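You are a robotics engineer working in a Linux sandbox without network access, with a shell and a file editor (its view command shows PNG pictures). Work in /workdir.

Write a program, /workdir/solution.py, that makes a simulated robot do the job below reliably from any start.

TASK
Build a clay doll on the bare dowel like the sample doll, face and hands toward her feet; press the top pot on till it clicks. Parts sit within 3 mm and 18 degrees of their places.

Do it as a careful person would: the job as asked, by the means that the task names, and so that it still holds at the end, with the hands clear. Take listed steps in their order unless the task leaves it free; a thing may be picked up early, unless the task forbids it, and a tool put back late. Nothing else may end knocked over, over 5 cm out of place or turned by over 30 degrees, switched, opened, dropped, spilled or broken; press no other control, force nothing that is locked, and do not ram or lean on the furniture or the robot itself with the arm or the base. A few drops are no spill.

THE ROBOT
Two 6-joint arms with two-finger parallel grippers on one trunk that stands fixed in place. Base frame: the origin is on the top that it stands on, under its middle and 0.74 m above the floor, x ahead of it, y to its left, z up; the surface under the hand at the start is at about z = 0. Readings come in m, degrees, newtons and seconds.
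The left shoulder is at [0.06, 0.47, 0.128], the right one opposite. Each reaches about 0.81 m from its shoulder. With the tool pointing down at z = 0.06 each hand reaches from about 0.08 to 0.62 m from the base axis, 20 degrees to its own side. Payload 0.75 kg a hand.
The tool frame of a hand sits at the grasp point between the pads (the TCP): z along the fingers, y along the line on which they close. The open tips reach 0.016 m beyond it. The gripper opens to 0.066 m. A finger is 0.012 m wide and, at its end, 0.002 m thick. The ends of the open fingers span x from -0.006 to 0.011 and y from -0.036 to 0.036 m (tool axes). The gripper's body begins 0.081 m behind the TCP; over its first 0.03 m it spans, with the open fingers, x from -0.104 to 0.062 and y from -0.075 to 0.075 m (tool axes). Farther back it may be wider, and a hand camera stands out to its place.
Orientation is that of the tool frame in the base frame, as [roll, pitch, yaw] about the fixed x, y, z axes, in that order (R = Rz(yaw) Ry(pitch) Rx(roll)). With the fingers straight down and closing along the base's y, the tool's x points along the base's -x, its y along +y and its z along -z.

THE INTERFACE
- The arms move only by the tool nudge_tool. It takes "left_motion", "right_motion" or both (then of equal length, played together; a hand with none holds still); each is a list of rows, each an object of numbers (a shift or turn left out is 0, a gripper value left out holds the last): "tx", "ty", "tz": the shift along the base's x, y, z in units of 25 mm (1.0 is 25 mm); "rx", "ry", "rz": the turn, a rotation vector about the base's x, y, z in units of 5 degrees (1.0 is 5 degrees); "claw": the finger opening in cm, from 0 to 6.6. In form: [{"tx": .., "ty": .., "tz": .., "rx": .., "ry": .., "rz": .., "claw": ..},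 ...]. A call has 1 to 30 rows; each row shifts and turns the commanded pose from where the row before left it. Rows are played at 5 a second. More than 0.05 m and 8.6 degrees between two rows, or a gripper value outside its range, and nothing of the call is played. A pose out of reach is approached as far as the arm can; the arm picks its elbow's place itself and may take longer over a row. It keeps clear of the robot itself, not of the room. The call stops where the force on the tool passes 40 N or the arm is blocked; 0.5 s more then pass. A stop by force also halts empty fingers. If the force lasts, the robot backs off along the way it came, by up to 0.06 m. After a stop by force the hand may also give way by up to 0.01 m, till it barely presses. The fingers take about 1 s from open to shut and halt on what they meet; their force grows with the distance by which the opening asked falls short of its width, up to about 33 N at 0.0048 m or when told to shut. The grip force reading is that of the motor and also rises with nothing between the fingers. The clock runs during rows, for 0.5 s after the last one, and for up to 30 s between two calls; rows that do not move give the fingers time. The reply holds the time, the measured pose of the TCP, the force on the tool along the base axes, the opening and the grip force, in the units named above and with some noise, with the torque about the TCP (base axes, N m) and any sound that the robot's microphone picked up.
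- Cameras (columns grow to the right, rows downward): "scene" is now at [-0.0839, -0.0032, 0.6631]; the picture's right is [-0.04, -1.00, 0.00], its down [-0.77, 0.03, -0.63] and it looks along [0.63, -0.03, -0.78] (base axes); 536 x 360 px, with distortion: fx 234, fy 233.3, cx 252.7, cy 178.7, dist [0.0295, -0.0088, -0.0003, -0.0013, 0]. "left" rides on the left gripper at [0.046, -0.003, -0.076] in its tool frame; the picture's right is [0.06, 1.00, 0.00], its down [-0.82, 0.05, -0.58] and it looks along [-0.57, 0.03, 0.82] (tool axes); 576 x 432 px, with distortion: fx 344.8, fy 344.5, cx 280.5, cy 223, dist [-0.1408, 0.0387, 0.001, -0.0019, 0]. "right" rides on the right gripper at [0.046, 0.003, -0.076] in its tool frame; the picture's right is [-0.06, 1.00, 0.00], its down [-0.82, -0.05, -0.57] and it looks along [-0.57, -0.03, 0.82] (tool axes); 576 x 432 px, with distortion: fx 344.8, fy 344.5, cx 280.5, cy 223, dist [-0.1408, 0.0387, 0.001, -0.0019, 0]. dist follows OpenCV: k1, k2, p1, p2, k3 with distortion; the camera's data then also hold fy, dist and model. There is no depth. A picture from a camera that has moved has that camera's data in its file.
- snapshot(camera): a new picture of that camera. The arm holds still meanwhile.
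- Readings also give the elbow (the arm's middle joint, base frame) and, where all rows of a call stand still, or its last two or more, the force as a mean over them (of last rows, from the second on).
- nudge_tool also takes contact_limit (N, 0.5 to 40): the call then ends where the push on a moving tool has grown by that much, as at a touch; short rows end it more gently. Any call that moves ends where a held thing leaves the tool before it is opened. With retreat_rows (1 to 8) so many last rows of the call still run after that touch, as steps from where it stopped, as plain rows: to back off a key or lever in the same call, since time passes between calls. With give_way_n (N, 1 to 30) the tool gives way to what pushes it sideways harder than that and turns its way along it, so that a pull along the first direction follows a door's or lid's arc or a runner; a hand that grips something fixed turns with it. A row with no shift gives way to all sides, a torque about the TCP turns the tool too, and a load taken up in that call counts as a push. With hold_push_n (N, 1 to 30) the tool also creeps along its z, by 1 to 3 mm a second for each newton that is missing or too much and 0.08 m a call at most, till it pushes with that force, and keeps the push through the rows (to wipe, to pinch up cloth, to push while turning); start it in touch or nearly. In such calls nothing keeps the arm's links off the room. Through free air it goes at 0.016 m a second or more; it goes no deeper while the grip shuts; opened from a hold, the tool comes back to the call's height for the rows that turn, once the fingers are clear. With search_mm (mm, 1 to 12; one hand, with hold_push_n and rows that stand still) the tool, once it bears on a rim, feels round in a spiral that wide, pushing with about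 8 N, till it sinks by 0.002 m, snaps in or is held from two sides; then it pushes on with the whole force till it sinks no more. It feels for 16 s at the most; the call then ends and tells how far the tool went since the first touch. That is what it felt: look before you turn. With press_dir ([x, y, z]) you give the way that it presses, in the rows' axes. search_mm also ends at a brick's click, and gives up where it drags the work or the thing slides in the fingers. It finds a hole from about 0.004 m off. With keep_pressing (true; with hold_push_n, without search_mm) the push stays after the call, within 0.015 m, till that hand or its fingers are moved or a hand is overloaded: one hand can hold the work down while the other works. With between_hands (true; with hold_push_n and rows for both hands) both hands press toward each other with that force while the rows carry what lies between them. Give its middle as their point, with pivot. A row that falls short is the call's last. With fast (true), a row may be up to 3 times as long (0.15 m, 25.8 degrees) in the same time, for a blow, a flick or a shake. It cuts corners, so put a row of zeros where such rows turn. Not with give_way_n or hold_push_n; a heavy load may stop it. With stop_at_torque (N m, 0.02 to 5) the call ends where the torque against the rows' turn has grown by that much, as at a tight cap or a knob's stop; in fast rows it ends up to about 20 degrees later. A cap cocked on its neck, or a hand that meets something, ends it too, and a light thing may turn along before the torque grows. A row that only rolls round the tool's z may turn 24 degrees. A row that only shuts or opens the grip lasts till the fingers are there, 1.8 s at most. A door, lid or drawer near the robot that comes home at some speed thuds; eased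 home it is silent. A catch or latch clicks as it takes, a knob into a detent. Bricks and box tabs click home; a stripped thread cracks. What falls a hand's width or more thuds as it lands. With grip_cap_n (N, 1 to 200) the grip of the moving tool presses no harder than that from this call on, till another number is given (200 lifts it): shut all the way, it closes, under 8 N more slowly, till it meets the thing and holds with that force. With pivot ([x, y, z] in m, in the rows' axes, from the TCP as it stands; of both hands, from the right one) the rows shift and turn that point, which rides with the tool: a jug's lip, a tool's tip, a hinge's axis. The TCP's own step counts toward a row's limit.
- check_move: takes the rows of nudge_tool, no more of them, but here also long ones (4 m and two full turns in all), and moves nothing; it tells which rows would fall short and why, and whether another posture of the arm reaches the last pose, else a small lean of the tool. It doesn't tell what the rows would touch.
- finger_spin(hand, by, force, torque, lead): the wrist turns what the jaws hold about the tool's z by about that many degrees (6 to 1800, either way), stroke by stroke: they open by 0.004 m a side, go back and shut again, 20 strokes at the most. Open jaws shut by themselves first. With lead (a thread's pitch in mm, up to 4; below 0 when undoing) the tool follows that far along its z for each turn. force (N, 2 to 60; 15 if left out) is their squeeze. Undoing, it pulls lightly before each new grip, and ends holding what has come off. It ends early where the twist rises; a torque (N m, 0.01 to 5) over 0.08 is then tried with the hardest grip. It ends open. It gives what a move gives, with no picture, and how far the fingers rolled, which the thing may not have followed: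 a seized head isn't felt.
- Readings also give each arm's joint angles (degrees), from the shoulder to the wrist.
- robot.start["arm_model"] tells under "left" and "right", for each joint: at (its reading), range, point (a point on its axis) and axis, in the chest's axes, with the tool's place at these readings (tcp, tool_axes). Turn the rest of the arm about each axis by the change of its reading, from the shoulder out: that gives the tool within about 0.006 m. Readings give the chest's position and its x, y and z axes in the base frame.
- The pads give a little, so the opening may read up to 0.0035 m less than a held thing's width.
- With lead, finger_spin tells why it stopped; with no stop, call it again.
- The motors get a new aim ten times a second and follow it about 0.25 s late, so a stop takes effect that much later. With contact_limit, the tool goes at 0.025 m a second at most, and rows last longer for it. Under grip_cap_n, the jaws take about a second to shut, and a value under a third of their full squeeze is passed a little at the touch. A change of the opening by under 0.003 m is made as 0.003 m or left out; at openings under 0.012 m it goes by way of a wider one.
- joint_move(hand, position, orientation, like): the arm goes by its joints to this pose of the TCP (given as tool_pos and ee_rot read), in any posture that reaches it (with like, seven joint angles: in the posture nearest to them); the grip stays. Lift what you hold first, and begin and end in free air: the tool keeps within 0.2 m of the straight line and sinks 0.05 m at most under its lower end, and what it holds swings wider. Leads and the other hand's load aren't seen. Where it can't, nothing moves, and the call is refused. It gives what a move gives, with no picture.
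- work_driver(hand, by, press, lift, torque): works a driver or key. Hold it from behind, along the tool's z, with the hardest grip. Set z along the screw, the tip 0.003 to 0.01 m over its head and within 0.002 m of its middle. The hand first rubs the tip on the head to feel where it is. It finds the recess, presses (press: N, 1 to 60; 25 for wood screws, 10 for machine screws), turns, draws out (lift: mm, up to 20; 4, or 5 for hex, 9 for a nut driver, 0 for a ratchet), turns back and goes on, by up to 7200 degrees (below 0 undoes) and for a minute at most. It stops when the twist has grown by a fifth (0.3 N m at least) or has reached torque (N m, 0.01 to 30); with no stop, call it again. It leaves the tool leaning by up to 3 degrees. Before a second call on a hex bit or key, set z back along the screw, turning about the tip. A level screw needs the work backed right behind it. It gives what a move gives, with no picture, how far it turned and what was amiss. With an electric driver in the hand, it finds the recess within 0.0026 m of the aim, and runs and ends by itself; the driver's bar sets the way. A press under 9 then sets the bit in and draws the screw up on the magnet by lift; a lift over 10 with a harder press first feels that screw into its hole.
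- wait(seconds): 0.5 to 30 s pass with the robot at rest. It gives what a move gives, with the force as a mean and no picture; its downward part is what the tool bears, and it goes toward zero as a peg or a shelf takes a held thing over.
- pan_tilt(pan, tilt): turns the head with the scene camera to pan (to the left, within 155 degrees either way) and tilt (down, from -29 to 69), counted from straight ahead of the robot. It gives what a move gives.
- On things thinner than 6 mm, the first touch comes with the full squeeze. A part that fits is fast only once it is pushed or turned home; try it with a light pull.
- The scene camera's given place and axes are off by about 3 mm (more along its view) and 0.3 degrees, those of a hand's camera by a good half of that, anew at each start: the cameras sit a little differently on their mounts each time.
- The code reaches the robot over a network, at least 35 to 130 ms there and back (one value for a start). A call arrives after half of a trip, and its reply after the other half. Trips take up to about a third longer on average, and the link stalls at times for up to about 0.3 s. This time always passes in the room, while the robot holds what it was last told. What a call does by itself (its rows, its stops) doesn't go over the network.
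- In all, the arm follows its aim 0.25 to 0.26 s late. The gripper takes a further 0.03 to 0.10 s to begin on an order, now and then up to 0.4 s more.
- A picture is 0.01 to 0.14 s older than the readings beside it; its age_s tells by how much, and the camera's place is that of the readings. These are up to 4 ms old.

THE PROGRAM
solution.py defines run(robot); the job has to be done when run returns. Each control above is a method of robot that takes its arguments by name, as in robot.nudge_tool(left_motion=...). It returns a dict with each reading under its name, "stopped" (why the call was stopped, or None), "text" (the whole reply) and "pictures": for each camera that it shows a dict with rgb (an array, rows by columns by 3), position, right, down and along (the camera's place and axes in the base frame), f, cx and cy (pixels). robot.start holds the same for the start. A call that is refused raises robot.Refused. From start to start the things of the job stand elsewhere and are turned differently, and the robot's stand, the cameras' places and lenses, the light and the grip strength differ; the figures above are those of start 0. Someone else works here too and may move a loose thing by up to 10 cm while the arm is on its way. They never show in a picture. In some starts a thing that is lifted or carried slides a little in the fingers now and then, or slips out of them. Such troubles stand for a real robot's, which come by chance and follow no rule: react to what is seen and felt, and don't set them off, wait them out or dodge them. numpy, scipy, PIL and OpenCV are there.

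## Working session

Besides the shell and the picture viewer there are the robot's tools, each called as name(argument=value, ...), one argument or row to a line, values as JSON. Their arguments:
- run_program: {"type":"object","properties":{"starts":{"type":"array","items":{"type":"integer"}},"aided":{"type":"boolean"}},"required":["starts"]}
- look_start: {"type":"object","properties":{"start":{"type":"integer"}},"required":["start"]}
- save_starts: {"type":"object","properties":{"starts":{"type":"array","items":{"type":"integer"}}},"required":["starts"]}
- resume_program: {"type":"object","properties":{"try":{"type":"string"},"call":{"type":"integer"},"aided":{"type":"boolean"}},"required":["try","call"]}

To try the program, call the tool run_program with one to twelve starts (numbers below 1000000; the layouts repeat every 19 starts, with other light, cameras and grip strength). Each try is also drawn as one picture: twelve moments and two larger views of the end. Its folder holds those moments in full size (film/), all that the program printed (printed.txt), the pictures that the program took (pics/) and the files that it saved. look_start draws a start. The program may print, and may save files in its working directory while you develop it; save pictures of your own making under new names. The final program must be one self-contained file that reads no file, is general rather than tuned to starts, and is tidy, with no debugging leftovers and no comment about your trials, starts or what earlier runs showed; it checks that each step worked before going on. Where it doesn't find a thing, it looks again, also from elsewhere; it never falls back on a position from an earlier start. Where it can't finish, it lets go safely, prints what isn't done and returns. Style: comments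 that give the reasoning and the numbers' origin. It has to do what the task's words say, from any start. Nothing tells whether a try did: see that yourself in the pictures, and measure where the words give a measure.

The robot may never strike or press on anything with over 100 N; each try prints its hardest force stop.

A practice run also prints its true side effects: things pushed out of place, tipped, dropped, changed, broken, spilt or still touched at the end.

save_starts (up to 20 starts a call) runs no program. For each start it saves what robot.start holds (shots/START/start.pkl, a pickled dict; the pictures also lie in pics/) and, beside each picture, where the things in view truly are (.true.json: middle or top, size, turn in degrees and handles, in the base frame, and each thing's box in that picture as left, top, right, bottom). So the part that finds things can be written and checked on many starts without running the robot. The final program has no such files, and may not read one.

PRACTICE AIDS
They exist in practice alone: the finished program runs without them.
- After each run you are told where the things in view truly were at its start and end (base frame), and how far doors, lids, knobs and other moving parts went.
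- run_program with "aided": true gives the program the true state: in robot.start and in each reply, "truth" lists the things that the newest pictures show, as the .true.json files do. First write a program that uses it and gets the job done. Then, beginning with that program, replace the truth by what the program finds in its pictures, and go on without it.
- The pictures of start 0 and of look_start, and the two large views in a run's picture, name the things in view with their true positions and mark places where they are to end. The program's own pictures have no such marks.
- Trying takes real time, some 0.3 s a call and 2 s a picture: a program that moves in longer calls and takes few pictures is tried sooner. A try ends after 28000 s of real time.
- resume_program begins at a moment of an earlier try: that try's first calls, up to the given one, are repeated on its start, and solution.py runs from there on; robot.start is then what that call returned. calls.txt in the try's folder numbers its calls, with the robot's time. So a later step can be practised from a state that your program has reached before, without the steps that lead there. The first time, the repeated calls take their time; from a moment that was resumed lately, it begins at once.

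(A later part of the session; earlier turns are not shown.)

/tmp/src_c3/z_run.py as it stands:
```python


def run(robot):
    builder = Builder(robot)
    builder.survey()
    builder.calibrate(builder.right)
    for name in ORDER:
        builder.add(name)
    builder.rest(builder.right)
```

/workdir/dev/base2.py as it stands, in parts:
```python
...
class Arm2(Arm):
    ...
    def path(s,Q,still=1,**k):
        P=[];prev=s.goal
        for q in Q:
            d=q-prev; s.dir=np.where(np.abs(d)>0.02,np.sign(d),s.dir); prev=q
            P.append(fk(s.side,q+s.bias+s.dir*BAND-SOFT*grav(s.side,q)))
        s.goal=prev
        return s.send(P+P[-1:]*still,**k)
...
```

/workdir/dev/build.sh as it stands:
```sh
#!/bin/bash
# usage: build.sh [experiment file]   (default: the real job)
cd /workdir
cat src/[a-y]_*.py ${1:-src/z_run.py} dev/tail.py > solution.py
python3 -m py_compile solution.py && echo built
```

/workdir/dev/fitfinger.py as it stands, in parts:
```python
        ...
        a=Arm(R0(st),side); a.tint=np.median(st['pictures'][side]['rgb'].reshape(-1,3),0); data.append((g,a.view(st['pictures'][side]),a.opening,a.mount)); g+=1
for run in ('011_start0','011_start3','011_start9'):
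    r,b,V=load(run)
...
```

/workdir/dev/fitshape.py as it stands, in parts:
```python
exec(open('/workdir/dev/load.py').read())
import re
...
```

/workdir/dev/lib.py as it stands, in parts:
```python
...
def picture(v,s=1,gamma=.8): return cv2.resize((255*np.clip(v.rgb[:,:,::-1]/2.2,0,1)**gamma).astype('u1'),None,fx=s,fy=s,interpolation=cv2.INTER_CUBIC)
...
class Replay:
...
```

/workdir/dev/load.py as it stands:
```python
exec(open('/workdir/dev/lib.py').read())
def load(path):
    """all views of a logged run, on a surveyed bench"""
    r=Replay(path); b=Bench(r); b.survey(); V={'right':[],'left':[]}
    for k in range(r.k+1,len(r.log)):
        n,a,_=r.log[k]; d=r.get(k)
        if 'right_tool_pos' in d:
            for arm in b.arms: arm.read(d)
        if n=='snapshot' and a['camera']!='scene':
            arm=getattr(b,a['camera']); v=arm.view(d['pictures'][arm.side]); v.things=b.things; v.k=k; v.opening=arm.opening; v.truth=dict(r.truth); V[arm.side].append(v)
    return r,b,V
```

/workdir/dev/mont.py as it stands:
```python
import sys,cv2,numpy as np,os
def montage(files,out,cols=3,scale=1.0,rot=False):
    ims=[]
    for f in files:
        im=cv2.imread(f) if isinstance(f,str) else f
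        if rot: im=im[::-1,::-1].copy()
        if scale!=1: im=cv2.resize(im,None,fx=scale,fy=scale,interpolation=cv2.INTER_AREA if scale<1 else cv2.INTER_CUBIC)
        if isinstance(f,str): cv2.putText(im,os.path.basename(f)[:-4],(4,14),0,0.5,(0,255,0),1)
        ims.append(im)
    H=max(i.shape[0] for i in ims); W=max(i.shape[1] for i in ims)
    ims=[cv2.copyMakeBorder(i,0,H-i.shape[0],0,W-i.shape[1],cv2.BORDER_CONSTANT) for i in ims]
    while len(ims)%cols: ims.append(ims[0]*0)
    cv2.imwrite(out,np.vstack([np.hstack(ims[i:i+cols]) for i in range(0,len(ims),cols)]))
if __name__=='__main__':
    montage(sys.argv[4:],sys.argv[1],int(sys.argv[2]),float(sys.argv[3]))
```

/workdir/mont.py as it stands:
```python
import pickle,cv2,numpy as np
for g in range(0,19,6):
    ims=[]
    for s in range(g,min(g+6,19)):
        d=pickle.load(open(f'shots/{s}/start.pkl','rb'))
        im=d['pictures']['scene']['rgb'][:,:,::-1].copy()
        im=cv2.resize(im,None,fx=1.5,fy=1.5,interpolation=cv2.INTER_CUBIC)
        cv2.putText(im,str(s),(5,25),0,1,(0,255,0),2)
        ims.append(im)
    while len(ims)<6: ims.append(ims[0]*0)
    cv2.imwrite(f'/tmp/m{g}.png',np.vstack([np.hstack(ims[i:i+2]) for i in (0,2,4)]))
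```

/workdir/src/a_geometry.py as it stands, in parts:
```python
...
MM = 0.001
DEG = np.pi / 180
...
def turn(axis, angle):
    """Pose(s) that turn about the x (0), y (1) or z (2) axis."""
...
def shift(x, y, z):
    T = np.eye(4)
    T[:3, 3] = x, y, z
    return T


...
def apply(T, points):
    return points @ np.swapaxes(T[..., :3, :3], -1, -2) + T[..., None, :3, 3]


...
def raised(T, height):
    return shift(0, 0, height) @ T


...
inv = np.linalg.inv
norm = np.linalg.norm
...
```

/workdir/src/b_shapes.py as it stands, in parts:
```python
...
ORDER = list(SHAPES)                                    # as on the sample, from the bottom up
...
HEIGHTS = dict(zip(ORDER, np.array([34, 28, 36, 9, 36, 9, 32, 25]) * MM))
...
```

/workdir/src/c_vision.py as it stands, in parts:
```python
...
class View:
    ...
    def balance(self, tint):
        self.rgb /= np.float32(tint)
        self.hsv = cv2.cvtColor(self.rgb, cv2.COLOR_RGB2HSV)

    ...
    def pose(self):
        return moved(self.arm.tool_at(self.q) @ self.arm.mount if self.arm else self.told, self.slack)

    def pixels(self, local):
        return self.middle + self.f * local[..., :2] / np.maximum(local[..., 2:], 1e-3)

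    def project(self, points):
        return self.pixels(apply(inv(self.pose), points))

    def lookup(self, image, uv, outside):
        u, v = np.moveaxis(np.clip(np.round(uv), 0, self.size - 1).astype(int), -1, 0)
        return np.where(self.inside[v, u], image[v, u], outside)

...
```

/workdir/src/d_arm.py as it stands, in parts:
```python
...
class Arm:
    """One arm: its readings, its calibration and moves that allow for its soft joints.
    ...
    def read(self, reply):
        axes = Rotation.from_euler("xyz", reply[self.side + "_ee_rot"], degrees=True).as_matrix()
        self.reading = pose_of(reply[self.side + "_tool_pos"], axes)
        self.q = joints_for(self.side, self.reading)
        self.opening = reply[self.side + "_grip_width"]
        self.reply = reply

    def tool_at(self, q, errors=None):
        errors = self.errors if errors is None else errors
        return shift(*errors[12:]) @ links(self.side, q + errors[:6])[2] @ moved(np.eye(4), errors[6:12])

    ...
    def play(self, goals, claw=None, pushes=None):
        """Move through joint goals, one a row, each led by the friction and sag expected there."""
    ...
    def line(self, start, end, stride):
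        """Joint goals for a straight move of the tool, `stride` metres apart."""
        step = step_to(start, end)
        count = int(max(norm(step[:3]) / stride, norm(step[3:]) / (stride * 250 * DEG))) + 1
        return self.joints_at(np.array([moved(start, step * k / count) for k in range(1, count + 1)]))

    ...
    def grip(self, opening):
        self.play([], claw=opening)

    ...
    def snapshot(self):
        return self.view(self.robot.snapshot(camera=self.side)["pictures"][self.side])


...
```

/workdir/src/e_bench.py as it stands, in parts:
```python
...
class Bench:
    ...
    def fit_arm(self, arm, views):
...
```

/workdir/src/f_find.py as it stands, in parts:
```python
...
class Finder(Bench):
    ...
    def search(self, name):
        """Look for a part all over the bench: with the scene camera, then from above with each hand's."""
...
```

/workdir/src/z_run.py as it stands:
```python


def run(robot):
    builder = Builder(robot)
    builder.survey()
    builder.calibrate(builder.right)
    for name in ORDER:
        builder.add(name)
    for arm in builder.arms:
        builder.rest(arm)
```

```bash
cd /workdir && python3 - <<'E'
exec(open('dev/lib.py').read())
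ims=[]
for run,ks in (('017_start9',(297,300,315)),('017_start16',(295,297)),('017_start3',(323,))):
    r=Replay(run)
    for k in ks:
        im=cv2.imread(r.files[k,'right'])[::-1,::-1]
        o=cv2.imread(glob.glob(f'runs/{run}/n{k}_held*')[0])
        ims.append(np.vstack([cv2.resize(im[170:380,190:400],None,fx=1.5,fy=1.5,interpolation=cv2.INTER_CUBIC),cv2.resize(o[200:410,230:440],None,fx=1.5,fy=1.5,interpolation=cv2.INTER_CUBIC)]))
montage(ims,'/tmp/a.png',6)
E
```

```text
(no output)
```

View /tmp/a.png

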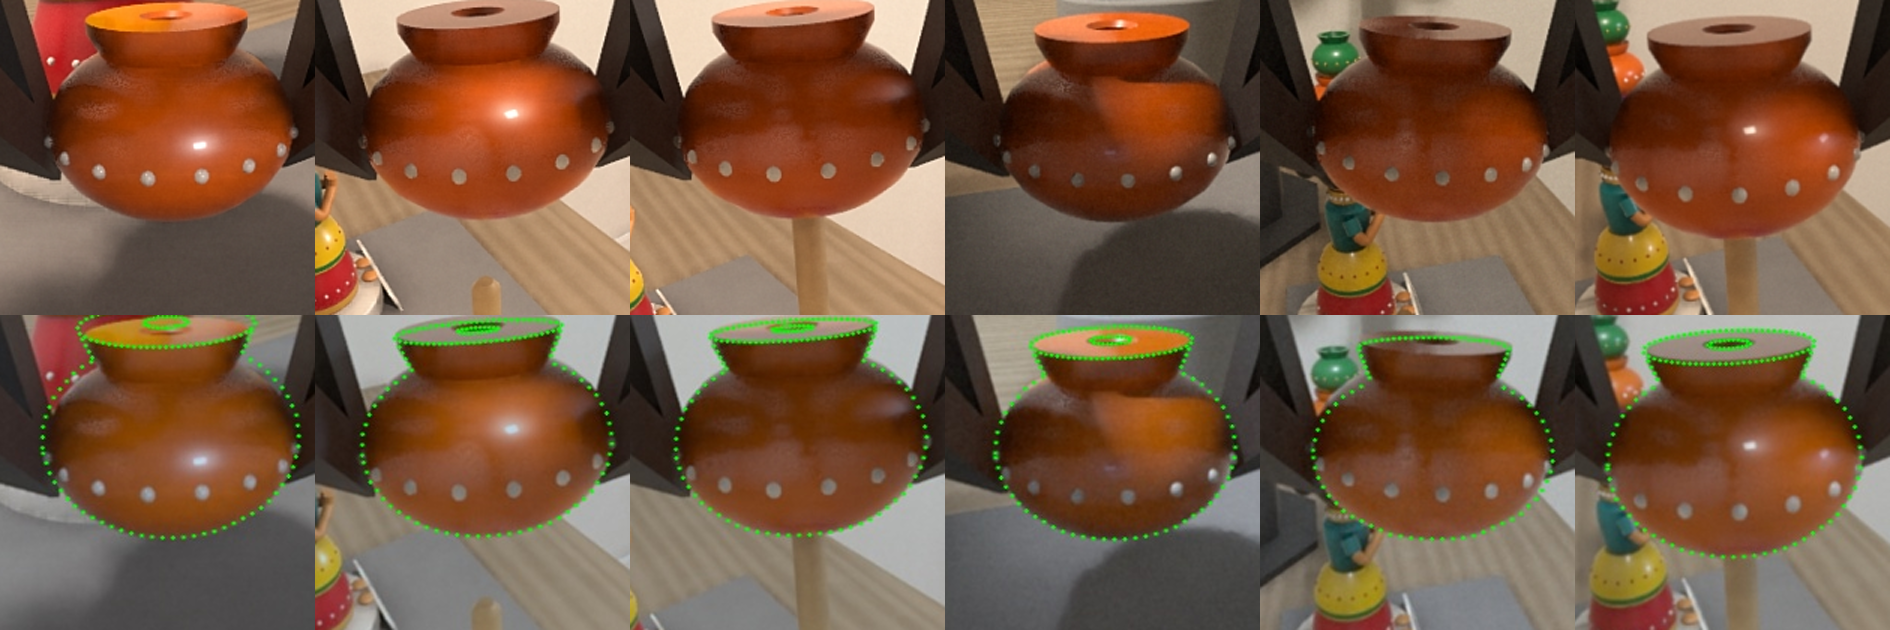

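```bash
cd /workdir && cat > dev/ent.py <<'E'
import pickle,sys,numpy as np,re
np.set_printoptions(precision=1,suppress=True,linewidth=200)
TN={'skirt':'doll skirt','frill':'doll frill','bodice':'doll bodice','necklace':'doll necklace','head':'doll head','pad':'pot pad','large pot':'large water pot','small pot':'small water pot'}
for run in sys.argv[2:]:
    log=pickle.load(open(f'/workdir/runs/{run}/log.pkl','rb')); print(run)
    for l in open(f'/workdir/runs/{run}/notes.txt'):
        m=re.match(r'(\d+) entered (.*?) (\[.*)',l)
        if not m or not re.search(sys.argv[1],m[2]): continue
        k=int(m[1]); T={t['name']:t for t in log[k][2].get('truth',[])}; p,s=T.get(TN[m[2]]),T.get('doll stand')
        F=lambda j:np.array(log[j][2]['right_contact_force'])
        print(k,m[2],m[3],'F',F(k-2),F(k-1),'true off',(np.array(p['centre'])-s['centre'])[:2]*1000 if p and s else None,'foot',p['foot_top_z'],'tilt',p['tilt'],'stand',s and (s['centre'],s['tilt']))
E
python3 dev/ent.py "pad|pot|neck" 017_start9 017_start3 017_start15 017_start16
```

```text
017_start9
181 necklace [-0.8 -0.1 -12.1] [0.0 0.0] F [1.7 3.2 2.2] [2.8 5.4 3.1] true off [-1.  1.] foot [0.21, 0.219] tilt 0 stand ([0.287, 0.032, 0.116], 0)
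273 pad [-0.2 0.6 -8.9] [0.0 0.0] F [ 4.5 10.9  4.2] [ 4.5 10.   4.5] true off [-1.  0.] foot [0.214, 0.224] tilt 1 stand ([0.287, 0.032, 0.116], 0)
315 large pot [0.8 0.8 -4.4] [0.0 0.0] F [ 0.4 -4.   0.4] [1.4 3.1 7.3] true off [0. 0.] foot [0.217, 0.252] tilt 3 stand ([0.288, 0.033, 0.116], 1)
324 large pot [2.3 2.9 -1.7] [2.5 0.0] F [0.5 1.7 3.8] [3.3 7.2 9.1] true off [4. 7.] foot [0.216, 0.258] tilt 10 stand ([0.287, 0.032, 0.115], 0)
336 large pot [0.3 -1.8 -4.9] [-2.5 0.0] F [-1.8 -0.3  0.6] [1.  0.7 7.5] true off [ 0. -1.] foot [0.217, 0.252] tilt 2 stand ([0.287, 0.032, 0.115], 0)
344 large pot [-2.4 3.1 -0.9] [0.0 2.5] F [1.  0.4 3.1] [-1.2  0.6  6.7] true off [-2.  4.] foot [0.222, 0.254] tilt 0 stand ([0.287, 0.032, 0.116], 0)
355 large pot [2.6 -0.7 -4.2] [0.0 -2.5] F [-0.8 -1.2  0.9] [-0.8 -0.2  5.4] true off [1. 1.] foot [0.219, 0.252] tilt 1 stand ([0.288, 0.032, 0.116], 0)
369 large pot [2.0 6.4 -2.1] [4.5 0.0] F [ 0.4 -0.6  1.8] [1.3 3.7 6.7] true off [2. 9.] foot [0.22, 0.255] tilt 3 stand ([0.287, 0.032, 0.115], 0)
382 large pot [-2.3 -3.1 -3.5] [-4.5 0.0] F [0.  1.4 2. ] [ 0.6 -1.3  4.9] true off [-6. -2.] foot [0.22, 0.255] tilt 3 stand ([0.287, 0.032, 0.116], 0)
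017_start3
179 necklace [0.4 3.7 -0.9] [0.0 0.0] F [1.7 3.7 2.2] [ 0.5  0.8 12.3] true off [2. 5.] foot [0.219, 0.233] tilt 8 stand ([0.236, -0.017, 0.116], 0)
190 necklace [1.7 5.4 0.0] [2.5 0.0] F [-1.5 -2.4  1.4] [-1.2  2.1  9. ] true off [2. 6.] foot [0.222, 0.232] tilt 2 stand ([0.237, -0.017, 0.116], 0)
201 necklace [0.2 -2.3 -10.9] [-2.5 0.0] F [0.  0.9 3.2] [-0.4  1.1  3.4] true off [0. 0.] foot [0.211, 0.22] tilt 1 stand ([0.237, -0.018, 0.116], 0)
282 pad [-0.3 -0.7 -7.7] [0.0 0.0] F [-1.9 -3.9 -0.3] [1.  0.9 3.8] true off [ 0. -1.] foot [0.214, 0.227] tilt 5 stand ([0.237, -0.017, 0.116], 0)
323 large pot [0.7 2.5 -2.7] [0.0 0.0] F [-0.4  2.7  1.7] [0.2 1.4 9.2] true off [1. 2.] foot [0.219, 0.252] tilt 0 stand ([0.237, -0.015, 0.116], 1)
335 large pot [1.6 5.4 -2.5] [2.5 0.0] F [ 0.5 -0.6  2.3] [-0.3  1.6  9.7] true off [1. 3.] foot [0.219, 0.252] tilt 1 stand ([0.239, -0.013, 0.116], 1)
349 large pot [-0.7 -0.4 -4.6] [-2.5 0.0] F [1.5 0.8 1.2] [0.9 1.8 6.8] true off [0. 1.] foot [0.218, 0.251] tilt 1 stand ([0.238, -0.015, 0.115], 0)
363 large pot [-3.5 2.3 -3.2] [0.0 2.5] F [ 0.7  2.  -0.2] [0.4 2.3 5.4] true off [1. 0.] foot [0.218, 0.253] tilt 4 stand ([0.234, -0.012, 0.116], 1)
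375 large pot [3.4 2.3 -0.3] [0.0 -2.5] F [0.4 1.5 2.4] [0.2 3.  8.5] true off [8. 4.] foot [0.217, 0.257] tilt 8 stand ([0.235, -0.016, 0.115], 0)
389 large pot [1.0 3.1 -1.7] [4.5 0.0] F [ 1.  -1.1 -0.1] [2.2 2.7 8.1] true off [ 6. 10.] foot [0.213, 0.259] tilt 14 stand ([0.235, -0.016, 0.115], 0)
400 large pot [-0.2 -3.4 -2.1] [-4.5 0.0] F [ 0.3 -1.3  1. ] [ 0.5 -0.4  5.5] true off [ 4. -1.] foot [0.221, 0.255] tilt 2 stand ([0.235, -0.015, 0.116], 0)
017_start15
172 necklace [-0.0 -0.4 -10.4] [0.0 0.0] F [3.4 9.5 2.8] [2.7 6.8 2.3] true off [0. 0.] foot [0.211, 0.22] tilt 0 stand ([0.287, 0.031, 0.115], 0)
271 pad [-0.2 -0.1 -2.5] [0.0 0.0] F [ 0.6  3.9 -0.2] [2.6 8.1 5.5] true off [-1. -3.] foot [0.221, 0.231] tilt 1 stand ([0.287, 0.031, 0.115], 0)
017_start16
178 necklace [0.3 -0.5 -11.2] [0.0 0.0] F [2.5 8.3 2.3] [0.6 7.  2.7] true off [1. 0.] foot [0.211, 0.22] tilt 1 stand ([0.186, 0.034, 0.116], 0)
275 pad [-1.1 1.4 -5.5] [0.0 0.0] F [1.4 3.1 1.5] [1.3 4.8 3.3] true off [-1. -1.] foot [0.218, 0.228] tilt 1 stand ([0.186, 0.034, 0.116], 0)
```

```bash
cd /workdir && python3 - <<'E'
exec(open('dev/load.py').read())
r,b,V=load('011_start3')
b.fit_arm(b.right,V['right'][:8])
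ims=[]
for n in ORDER:
    if n not in b.parts: continue
    t=b.parts[n]; top=t.pose[:3,3]+[0,0,HEIGHTS[n]]
    best=[]
    for v in V['right'][8:]:
        d=top-v.pose[:3,3]
        if norm(d)<0.17 and v.lookup(v.inside,v.project(top[None]),False)[0]: best.append((d[2]/norm(d),v.k,v))
    if not best: continue
    s,k,v=min(best,key=lambda x:x[:2]); d=apply(inv(v.pose),top[None])[0]; u=v.pixels(d); mm=v.f/d[2]*MM
    M=np.array([[mm/14,0,u[0]-mm*16],[0,mm/14,u[1]-mm*16]])
    im=cv2.warpAffine(picture(v,1),M,(448,448),flags=cv2.INTER_CUBIC|cv2.WARP_INVERSE_MAP)
    cv2.line(im,(10,20),(10+84,20),(255,255,255),2); cv2.putText(im,'6mm '+n,(10,45),0,.6,(255,255,255),1); ims.append(im)
montage(ims,'/tmp/a.png',4)
E
```

```text
(no output)
```

View /tmp/a.png

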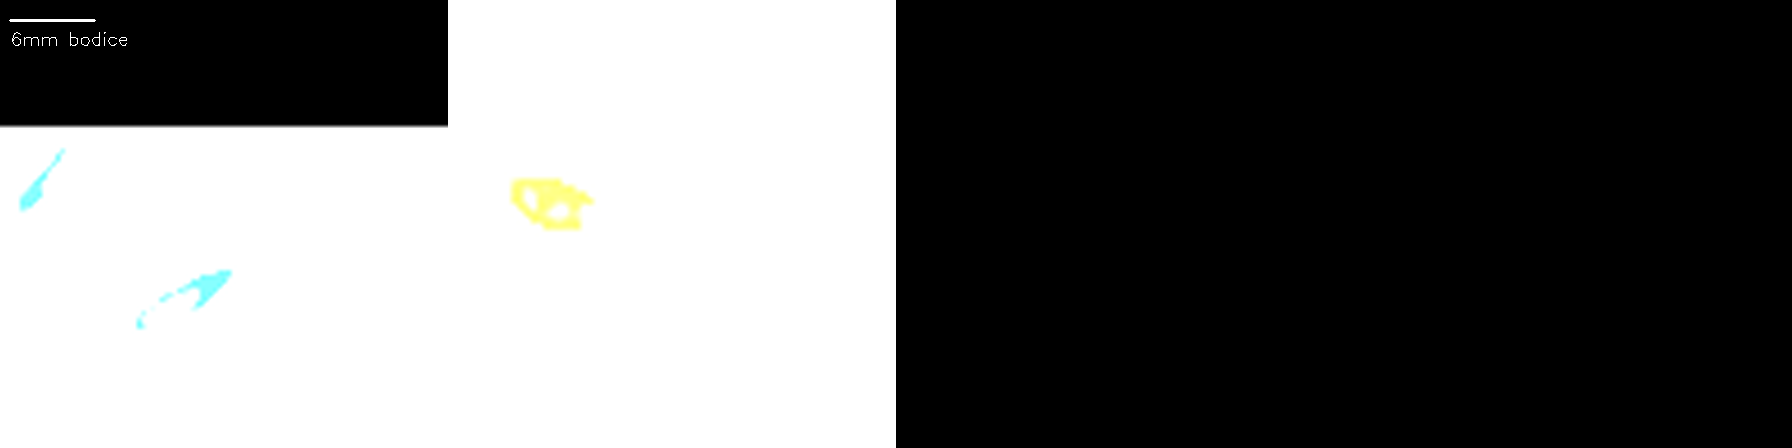

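```bash
cd /workdir && grep -l "0.135," runs/*/solution.py; grep -n "load(" dev/fitshape.py; sed -n 1,20p dev/fitshape.py | cut -c1-220
```

```text
runs/012_start3/solution.py
44:    r,b,V=load('012_start3')
exec(open('/workdir/dev/load.py').read())
import re
TPL=open('/workdir/dev/shapes_tpl.py').read()
P0={m[0]:float(m[1]) for m in re.findall(r'\{(\w+)=([-\d.]+)\}',TPL)}; NAMES=list(P0)
def text(p,fmt='%r'): return re.sub(r'\{(\w+)(=[-\d.]+)?\}',lambda m:fmt%float(p[NAMES.index(m[1])]),TPL)
def build(p):
    g=dict(globals()); exec(text(p),g); return g['SHAPES']
def fit(views,things,p,reaches,arms,extra=None):
    column={k:6*i for i,k in enumerate(things+views)}; n0=6*len(column); ac={a:n0+len(ARM_GIVE)*i for i,a in enumerate(arms)}; n1=n0+len(ARM_GIVE)*len(arms)
    give=np.concatenate([k.give for k in column]+[ARM_GIVE]*len(arms)+[[8 if n=='fa' else 1.5 for n in NAMES]]); p0=np.array(list(P0.values()))
    for reach in reaches:
        S=build(p); D=[build(p+1e-3*e) for e in np.eye(len(p))]
        dP={(n,i):np.stack([(d[n][i].points-pc.points)/1e-3 for d in D],-1) for n in S for i,pc in enumerate(S[n])}
        for v in views:
            for t in v.things:
                if t.name in S: t.pieces=S[t.name]
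        rows=[]
        for v in views:
            index,drawn=v.paint(v.things); cam=v.pose
            for k,(t,pc,c,l) in enumerate(drawn):
```

```bash
cd /workdir && python3 - <<'E'
exec(open('dev/load.py').read())
r,b,V=load('012_start3')
b.fit_arm(b.right,V['right'][:8])
for v in V['right'][8:]: v.balance(b.right.tint)
ims=[]
for n in ORDER:
    if n not in b.parts: continue
    t=b.parts[n]; top=t.pose[:3,3]+[0,0,HEIGHTS[n]]
    best=[]
    for v in V['right'][8:]:
        d=top-v.pose[:3,3]
        if norm(d)<0.15 and v.lookup(v.inside,v.project(top[None]),False)[0]: best.append((d[2]/norm(d),v.k,v))
    if not best: continue
    s,k,v=min(best,key=lambda x:x[:2]); d=apply(inv(v.pose),top[None])[0]; u=v.pixels(d); mm=v.f/d[2]*MM
    M=np.array([[mm/14,0,u[0]-mm*16],[0,mm/14,u[1]-mm*16]])
    im=cv2.warpAffine(picture(v,1),M,(448,448),flags=cv2.INTER_CUBIC|cv2.WARP_INVERSE_MAP)
    cv2.line(im,(10,20),(10+84,20),(255,255,255),2); cv2.putText(im,'6mm '+n,(10,45),0,.6,(255,255,255),1); ims.append(im)
montage(ims,'/tmp/a.png',4)
E
```

```text
(no output)
```

View /tmp/a.png

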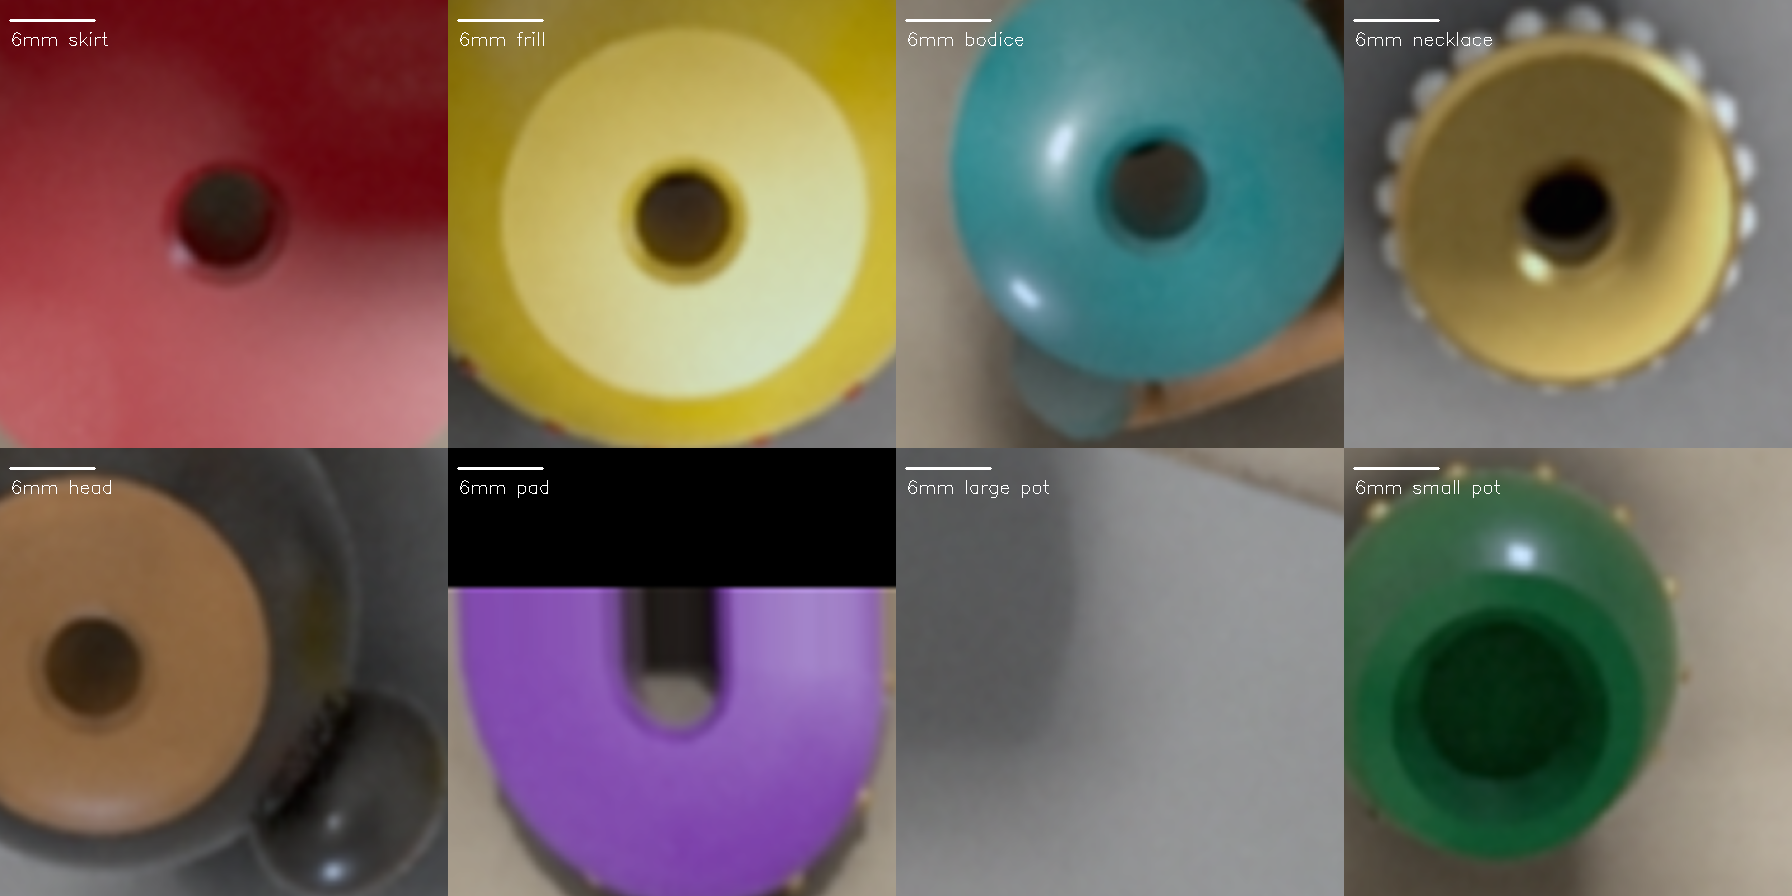

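```bash
cd /workdir && python3 - <<'E'
exec(open('dev/lib.py').read())
ims=[]
for run in ('017_start9','017_start16','017_start3'):
    r=Replay(run); f=sorted(glob.glob(f'runs/{run}/n*_posed_largepot0.jpg'))[0]; k=int(os.path.basename(f)[1:4])
    ks=[j for j,c in r.files if j<=k and c=='right'][-2:]
    for j in ks:
        im=cv2.imread(r.files[j,'right'])[::-1,::-1]; h=cv2.cvtColor(im,cv2.COLOR_BGR2HSV)
        m=((h[...,0]>4)&(h[...,0]<14)&(h[...,1]>190)).astype('u1'); n,l,st,c=cv2.connectedComponentsWithStats(m); c=c[1+st[1:,4].argmax()].astype(int)
        ims.append(cv2.resize(im[c[1]-55:c[1]+45,c[0]-50:c[0]+50],None,fx=3,fy=3,interpolation=cv2.INTER_CUBIC))
r=Replay('017_start3')
for k in (323,349,363,375,389,400):
    im=cv2.imread(r.files[k,'right'])[::-1,::-1]; ims.append(cv2.resize(im[170:410,175:415],(300,300),interpolation=cv2.INTER_CUBIC))
montage(ims,'/tmp/a.png',6)
E
```

```text
(no output)
```

View /tmp/a.png

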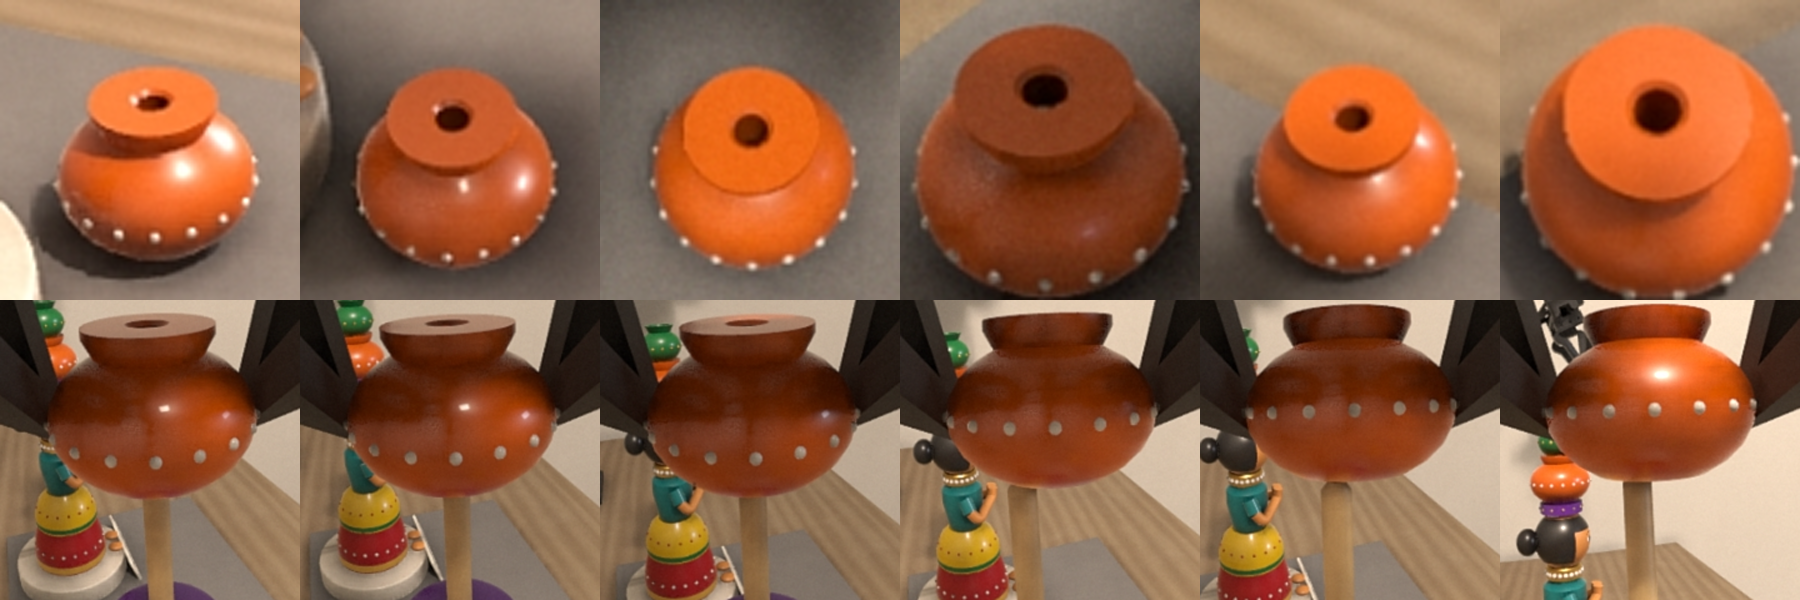

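```bash
cd /workdir && cat > dev/exp4.py <<'E'


def run(robot):
    arm = Arm(robot, "right")
    p0 = arm.reading[:3, 3].copy()
    def say(x): print(x, (arm.reading[:3, 3] - p0) / MM, arm.reply["right_contact_force"], [l for l in arm.heard.splitlines() if "_" not in l and not l.startswith(("chest", "time", "head", "right j"))])
    for push in np.arange(2, 17, 2):
        arm.play([arm.goal] * 3, pushes=push - np.array([1, 0.5, 0])); say(push)
        if arm.reading[2, 3] - p0[2] < -20 * MM: break
    robot.snapshot(camera="right")
E
dev/build.sh dev/exp4.py; sed -n '345,352p' runs/017_start3/calls.txt | cut -c1-100
```

```text
built
345 521.6 s nudge_tool
346 522.6 s nudge_tool
347 523.6 s nudge_tool
348 526.6 s nudge_tool
349 526.7 s snapshot
350 528.7 s nudge_tool
351 530.3 s nudge_tool
352 531.3 s nudge_tool
```

resume_program(
  try="017_start3",
  call=349,
  aided=true,
)

```text
start 3: the program ran to its end; ended at 538 s after 9 calls; force stops 0; side effects: doll pot is still touched; picture: runs/018_start3/film.png
truly, at the start (base frame, m): doll skirt middle [0.106, -0.061, 0.017], turned -78.0 degrees; doll frill middle [0.279, -0.139, 0.023], turned 156.0 degrees; doll bodice middle [0.077, -0.165, 0.018], turned -180.0 degrees; doll necklace middle [0.348, -0.011, 0.014], turned 148.0 degrees; doll head middle [0.263, -0.218, 0.027], turned -47.0 degrees; pot pad middle [0.14, -0.188, 0.005], turned 126.0 degrees; large water pot middle [0.355, -0.126, 0.025], turned 159.0 degrees; small water pot middle [0.415, -0.282, 0.013], turned -70.0 degrees; sample doll middle [0.238, 0.215, 0.122], turned 90.0 degrees; doll stand middle [0.235, -0.02, 0.115], turned 90.0 degrees; narrow project board middle [0.275, -0.02, 0.005], turned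 90.0 degrees
truly, at the end (base frame, m): doll skirt middle [0.239, -0.015, 0.042], turned 176.0 degrees; doll frill middle [0.238, -0.015, 0.073], turned -83.0 degrees; doll bodice middle [0.245, -0.015, 0.105], turned 91.0 degrees; doll head middle [0.232, -0.013, 0.15], turned 76.0 degrees; pot pad middle [0.239, -0.015, 0.172], turned -158.0 degrees; large water pot middle [0.238, -0.015, 0.23], turned -145.0 degrees; small water pot middle [0.415, -0.282, 0.013], turned -70.0 degrees; doll stand middle [0.238, -0.015, 0.115], turned 89.0 degrees; narrow project board middle [0.275, -0.02, 0.005], turned 90.0 degrees; sample doll middle [0.238, 0.215, 0.122], turned 90.0 degrees
2 [ 0.   0.  -0.1] [1.3, 1.2, 8.3] []
4 [-0.2 -0.4 -1.4] [0.2, -0.7, 6.1] []
6 [-0.1 -0.4 -1.5] [0.9, 3.1, 9.4] []
8 [-0.2 -0.6 -1.7] [-0.1, -1.5, 6.3] []
10 [ 0.2  0.  -2.8] [0.9, 0.3, 12.0] []
12 [-0.1 -0.3 -3.2] [1.2, -1.1, 10.0] []
14 [ 0.  -0.2 -3.2] [1.2, 1.7, 13.7] []
16 [-0.1 -0.6 -3.9] [-0.8, 0.9, 12.5] []
calls 10 cpu 0
```

```bash
cd /workdir && cat > dev/exp4.py <<'E'


def run(robot):
    arm = Arm(robot, "right")
    p0 = arm.reading[:3, 3].copy()
    def say(x):
        d = robot.snapshot(camera="right"); T = {t["name"]: t for t in d["truth"]}; p = T["large water pot"]; s = T.get("doll stand", {})
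        print(x, (arm.reading[:3, 3] - p0) / MM, arm.reply["right_contact_force"], p["centre"], p["tilt"], p["yaw"], s.get("centre"), s.get("tilt"), [l for l in arm.heard.splitlines() if "_" not in l and not l.startswith(("chest", "time", "head", "right j"))])
    T0 = arm.tool; c = (T0 @ [3.3 * MM, 0, 7 * MM, 1])[:3]
    def tw(a, dz=0): return shift(*c) @ shift(0, 0, dz) @ turn(2, a * DEG) @ shift(*-c) @ T0
    for a in (6, -6, 6, -6, 0):
        g = arm.line(arm.tool_at(arm.goal), tw(a), 0.008); arm.play(g, pushes=np.full(len(g), 3.)); say(("twist", a))
    for push in (8, 14, 20, 26):
        arm.play([arm.goal] * 3, pushes=push - np.array([4, 2, 0])); say(push)
        if arm.reading[2, 3] - p0[2] < -14 * MM: break
    arm.goal = arm.q
    arm.play([arm.goal] * 3, pushes=[6, 3, 0]); say("unload")
    arm.grip(0.06); robot.wait(seconds=1); say("released")
E
dev/build.sh dev/exp4.py
```

```text
built
```

resume_program(
  try="017_start3",
  call=349,
  aided=true,
)

```text
start 3: the program ran to its end; ended at 547 s after 23 calls; force stops 0; side effects: none; picture: runs/019_start3/film.png
truly, at the start (base frame, m): doll skirt middle [0.106, -0.061, 0.017], turned -78.0 degrees; doll frill middle [0.279, -0.139, 0.023], turned 156.0 degrees; doll bodice middle [0.077, -0.165, 0.018], turned -180.0 degrees; doll necklace middle [0.348, -0.011, 0.014], turned 148.0 degrees; doll head middle [0.263, -0.218, 0.027], turned -47.0 degrees; pot pad middle [0.14, -0.188, 0.005], turned 126.0 degrees; large water pot middle [0.355, -0.126, 0.025], turned 159.0 degrees; small water pot middle [0.415, -0.282, 0.013], turned -70.0 degrees; sample doll middle [0.238, 0.215, 0.122], turned 90.0 degrees; doll stand middle [0.235, -0.02, 0.115], turned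 90.0 degrees; narrow project board middle [0.275, -0.02, 0.005], turned 90.0 degrees
truly, at the end (base frame, m): doll skirt middle [0.239, -0.015, 0.042], turned 175.0 degrees; doll frill middle [0.238, -0.015, 0.073], turned -83.0 degrees; doll bodice middle [0.245, -0.014, 0.105], turned 91.0 degrees; doll head middle [0.233, -0.013, 0.15], turned 76.0 degrees; pot pad middle [0.239, -0.015, 0.172], turned -158.0 degrees; large water pot middle [0.239, -0.014, 0.222], turned -145.0 degrees; small water pot middle [0.415, -0.282, 0.013], turned -70.0 degrees; doll stand middle [0.239, -0.014, 0.115], turned 89.0 degrees; narrow project board middle [0.275, -0.02, 0.005], turned 90.0 degrees; sample doll middle [0.238, 0.215, 0.122], turned 90.0 degrees
('twist', 6) [ 0.4 -0.3 -2.8] [-2.4, -4.4, 5.2] [0.238, -0.014, 0.233] 1 -140.0 [0.239, -0.014, 0.115] 0 []
('twist', -6) [-0.4  0.6 -1.3] [-0.2, -4.9, 6.6] [0.239, -0.014, 0.232] 2 -152.0 [0.239, -0.015, 0.115] 0 []
('twist', 6) [ 0.8 -0.6 -3.9] [-2.3, -5.5, 4.6] [0.238, -0.014, 0.231] 1 -140.0 [0.239, -0.015, 0.115] 0 []
('twist', -6) [-0.3  0.5 -2.2] [1.4, -3.4, 4.6] [0.238, -0.014, 0.231] 2 -152.0 [0.239, -0.015, 0.115] 0 []
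('twist', 0) [ 0.6  0.1 -3.5] [-1.6, -5.7, 5.9] [0.239, -0.014, 0.231] 2 -145.0 [0.239, -0.014, 0.116] 0 []
8 [ 0.5  0.2 -3.7] [-0.7, -3.2, 7.4] [0.239, -0.014, 0.231] 2 -145.0 [0.239, -0.014, 0.115] 0 []
14 [ 0.4  0.  -4. ] [-1.6, -4.2, 11.0] [0.239, -0.014, 0.23] 2 -145.0 [0.239, -0.015, 0.115] 0 []
20 [ 0.7  0.6 -7.6] [-0.5, -1.2, 14.8] [0.239, -0.014, 0.227] 3 -145.0 [0.239, -0.014, 0.115] 0 []
26 [  1.    0.6 -13. ] [0.3, 0.8, 15.4] [0.239, -0.014, 0.222] 4 -145.0 [0.239, -0.015, 0.115] 0 []
unload [  1.2   0.6 -13.2] [-1.8, -3.9, 3.8] [0.239, -0.014, 0.222] 4 -145.0 [0.239, -0.014, 0.115] 0 []
released [  1.6   0.1 -19.3] [0.0, 0.5, 2.6] [0.239, -0.014, 0.222] 4 -145.0 [0.239, -0.014, 0.115] 0 []
calls 24 cpu 0
```

```bash
cd /workdir && cat > dev/exp4.py <<'E'


def run(robot):
    arm = Arm(robot, "right")
    p0 = arm.reading[:3, 3].copy()
    def say(x):
        d = robot.snapshot(camera="right"); T = {t["name"]: t for t in d["truth"]}; p = T["large water pot"]; s = T.get("doll stand", {})
        print(x, (arm.reading[:3, 3] - p0) / MM, arm.reply["right_contact_force"], p["centre"], p["tilt"], s.get("centre"), s.get("tilt"), [l for l in arm.heard.splitlines() if "_" not in l and not l.startswith(("chest", "time", "head", "right j"))])
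    T0 = arm.tool; push = 0
    for i in range(22):
        z = arm.reading[2, 3] - p0[2]
        g = arm.line(arm.tool_at(arm.goal), raised(T0, z), 0.002)
        g = np.vstack([g, g[-1], g[-1]]); new = min(push + 5, 35) if i == 0 or z > z0 - 3 * MM else push - 2
        arm.play(g, pushes=np.linspace(push, new, len(g))); push, z0 = new, z; say(push)
        if arm.reading[2, 3] - p0[2] < -44 * MM: break
    arm.goal = arm.q
    arm.play([arm.goal] * 3, pushes=[push * .6, push * .3, 0]); say("unload")
    arm.grip(0.06); robot.wait(seconds=1); say("released")
E
dev/build.sh dev/exp4.py
```

```text
built
```

resume_program(
  try="017_start3",
  call=349,
  aided=true,
)

```text
start 3: the program ran to its end; ended at 561 s after 41 calls; force stops 0; side effects: doll head is still touched; picture: runs/020_start3/film.png
truly, at the start (base frame, m): doll skirt middle [0.106, -0.061, 0.017], turned -78.0 degrees; doll frill middle [0.279, -0.139, 0.023], turned 156.0 degrees; doll bodice middle [0.077, -0.165, 0.018], turned -180.0 degrees; doll necklace middle [0.348, -0.011, 0.014], turned 148.0 degrees; doll head middle [0.263, -0.218, 0.027], turned -47.0 degrees; pot pad middle [0.14, -0.188, 0.005], turned 126.0 degrees; large water pot middle [0.355, -0.126, 0.025], turned 159.0 degrees; small water pot middle [0.415, -0.282, 0.013], turned -70.0 degrees; sample doll middle [0.238, 0.215, 0.122], turned 90.0 degrees; doll stand middle [0.235, -0.02, 0.115], turned 90.0 degrees; narrow project board middle [0.275, -0.02, 0.005], turned 90.0 degrees
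truly, at the end (base frame, m): doll skirt middle [0.234, -0.011, 0.042], turned -175.0 degrees; doll frill middle [0.233, -0.012, 0.073], turned -73.0 degrees; doll bodice middle [0.239, -0.01, 0.105], turned 101.0 degrees; doll necklace middle [0.233, -0.011, 0.127], turned 118.0 degrees; doll head middle [0.227, -0.011, 0.15], turned 87.0 degrees; pot pad middle [0.233, -0.011, 0.172], turned -147.0 degrees; large water pot middle [0.233, -0.011, 0.193], turned -135.0 degrees; small water pot middle [0.415, -0.282, 0.013], turned -70.0 degrees; doll stand middle [0.233, -0.011, 0.115], turned 98.0 degrees; narrow project board middle [0.275, -0.02, 0.005], turned 90.0 degrees; sample doll middle [0.238, 0.215, 0.122], turned 90.0 degrees
5 [-0.4  0.  -1.1] [-0.9, -2.8, 6.3] [0.238, -0.014, 0.233] 2 [0.238, -0.015, 0.115] 0 []
10 [-0.2  0.  -3.9] [0.7, 1.8, 15.1] [0.238, -0.014, 0.23] 2 [0.238, -0.015, 0.115] 0 []
15 [ -0.3  -0.3 -10.2] [0.9, 1.0, 15.6] [0.238, -0.014, 0.224] 2 [0.238, -0.015, 0.115] 0 []
13 [  0.    0.2 -14.5] [2.5, 1.8, 16.9] [0.238, -0.014, 0.22] 2 [0.238, -0.015, 0.115] 0 []
11 [  0.1   0.3 -18.4] [1.0, 1.3, 16.0] [0.238, -0.014, 0.217] 2 [0.238, -0.015, 0.115] 0 []
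9 [ -0.1   0.4 -20.1] [1.3, 2.2, 15.3] [0.238, -0.014, 0.214] 1 [0.238, -0.014, 0.115] 0 []
14 [ -0.3   0.1 -25.3] [1.1, -0.9, 13.4] [0.238, -0.015, 0.21] 2 [0.238, -0.015, 0.115] 0 []
12 [ -0.1   0.3 -28.7] [0.8, -1.1, 15.9] [0.239, -0.014, 0.206] 2 [0.238, -0.014, 0.115] 0 []
10 [ -0.3   0.3 -30. ] [1.1, 1.9, 15.2] [0.238, -0.014, 0.205] 2 [0.238, -0.014, 0.115] 0 []
15 [ -0.3  -0.2 -35.2] [1.7, 3.1, 16.4] [0.238, -0.015, 0.2] 2 [0.238, -0.015, 0.115] 0 []
13 [ -0.4   0.  -38.7] [0.1, 2.4, 15.9] [0.238, -0.015, 0.196] 2 [0.238, -0.015, 0.115] 0 []
11 [ -0.4   0.3 -41.2] [0.4, 0.6, 16.5] [0.239, -0.014, 0.194] 2 [0.238, -0.014, 0.115] 0 []
16 [ -0.1   0.6 -42.3] [-0.3, -0.9, 18.8] [0.239, -0.014, 0.193] 2 [0.239, -0.014, 0.115] 0 []
21 [  0.    0.8 -42.4] [-1.0, -1.9, 23.8] [0.239, -0.014, 0.193] 2 [0.239, -0.014, 0.115] 0 []
26 [ -0.2   1.1 -42.7] [0.2, -3.6, 27.3] [0.239, -0.014, 0.193] 1 [0.239, -0.014, 0.115] 0 []
31 [ -0.4   1.2 -42.9] [0.8, -0.2, 29.9] [0.239, -0.014, 0.193] 1 [0.239, -0.014, 0.115] 0 []
35 [ -0.4   1.1 -43.3] [-0.7, -4.8, 27.6] [0.238, -0.014, 0.193] 1 [0.239, -0.014, 0.115] 0 []
35 [ -1.1   0.2 -58.6] [3.0, 5.8, 22.6] [0.238, -0.016, 0.193] 0 [0.238, -0.015, 0.116] 0 []
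unload [  0.    1.9 -58.9] [-0.5, -3.1, 11.5] [0.238, -0.014, 0.193] 0 [0.238, -0.014, 0.115] 0 []
released [ -1.6   1.  -69. ] [1.0, 2.2, 4.6] [0.233, -0.011, 0.193] 0 [0.233, -0.011, 0.115] 0 []
calls 42 cpu 0
```

```bash
cd /workdir && grep -E "necklace" runs/017_start3/notes.txt | head -16 | cut -c1-150; python3 - <<'E'
exec(open('dev/lib.py').read())
ims=[]
for run,k in (('017_start15',253),('017_start15',262),('017_start3',None),('017_start9',181)):
    r=Replay(run)
    if k is None: k=int([l for l in open(f'runs/{run}/notes.txt') if ' held necklace' in l][0].split()[0])
    im=cv2.imread(r.files[k,'right'])[::-1,::-1]
    o=cv2.imread(glob.glob(f'runs/{run}/n{k}_held*')[0])
    ims.append(np.vstack([cv2.resize(im[225:335,230:360],None,fx=3.6,fy=3.6,interpolation=cv2.INTER_CUBIC),cv2.resize(o[255:365,270:400],None,fx=3.6,fy=3.6,interpolation=cv2.INTER_CUBIC)]))
montage(ims,'/tmp/a.png',4)
E
```

```text
153 posed necklace 0.79 [350.2 -7.1 9.5] tilt 0.0 yaw 19 moved [-0.1 0.8 0.5 -0.0 0.0 1.8] TRUE [348.0 -11.0 14.0] tilt 0 yaw 58
153 chose necklace right 55.00 119.06
156 near necklace 0.67 [350.0 -6.6 9.9] tilt 0.0 yaw 19 moved [-0.3 0.5 0.4 0.0 0.0 -0.2] TRUE [348.0 -11.0 14.0] tilt 0 yaw 58
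162 at necklace [-1.0 0.4 -0.3 0.1 0.4 0.4]
163 gripped necklace 23.40
165 fits necklace 0.62 0.60 [-0.1 -0.1 0.2 0.0 -0.3 -0.1]
165 held necklace 0.62 [347.5 -11.4 29.9] tilt 0.9 yaw 19 moved [0.4 -0.1 -1.2 0.2 -0.0 0.2] TRUE [346.0 -14.0 33.0] tilt 1 yaw 58
165 heading necklace 71.02
167 fits necklace 0.65 0.64 [0.0 -0.0 -0.0 -0.0 -0.1 -0.2]
167 held necklace 0.65 [242.1 -14.8 246.2] tilt 0.4 yaw -30 moved [0.5 0.1 -1.0 -0.1 -0.0 0.2] TRUE [242.0 -16.0 249.0] tilt 0 yaw 10
169 fits necklace 0.65 0.64 [-0.0 -0.0 0.0 0.1 0.0 0.0]
169 held necklace 0.65 [260.6 -19.9 243.0] tilt 0.1 yaw -30 moved [0.0 0.0 -0.1 0.0 0.0 0.0] TRUE [260.0 -21.0 246.0] tilt 0 yaw 10
171 fits necklace 0.61 0.62 [0.0 0.0 -0.0 -0.0 0.0 0.0]
171 held necklace 0.61 [215.6 -5.1 245.4] tilt 0.8 yaw -29 moved [0.0 -0.0 -0.1 0.1 -0.0 -0.1] TRUE [215.0 -6.0 248.0] tilt 1 yaw 10
174 fits necklace 0.63 0.63 [-0.0 -0.0 0.0 0.0 0.0 -0.0]
174 held necklace 0.63 [238.0 -16.1 237.8] tilt 0.1 yaw -30 moved [-0.0 0.0 0.1 -0.1 0.0 -0.0] TRUE [238.0 -17.0 241.0] tilt 0 yaw 10
```

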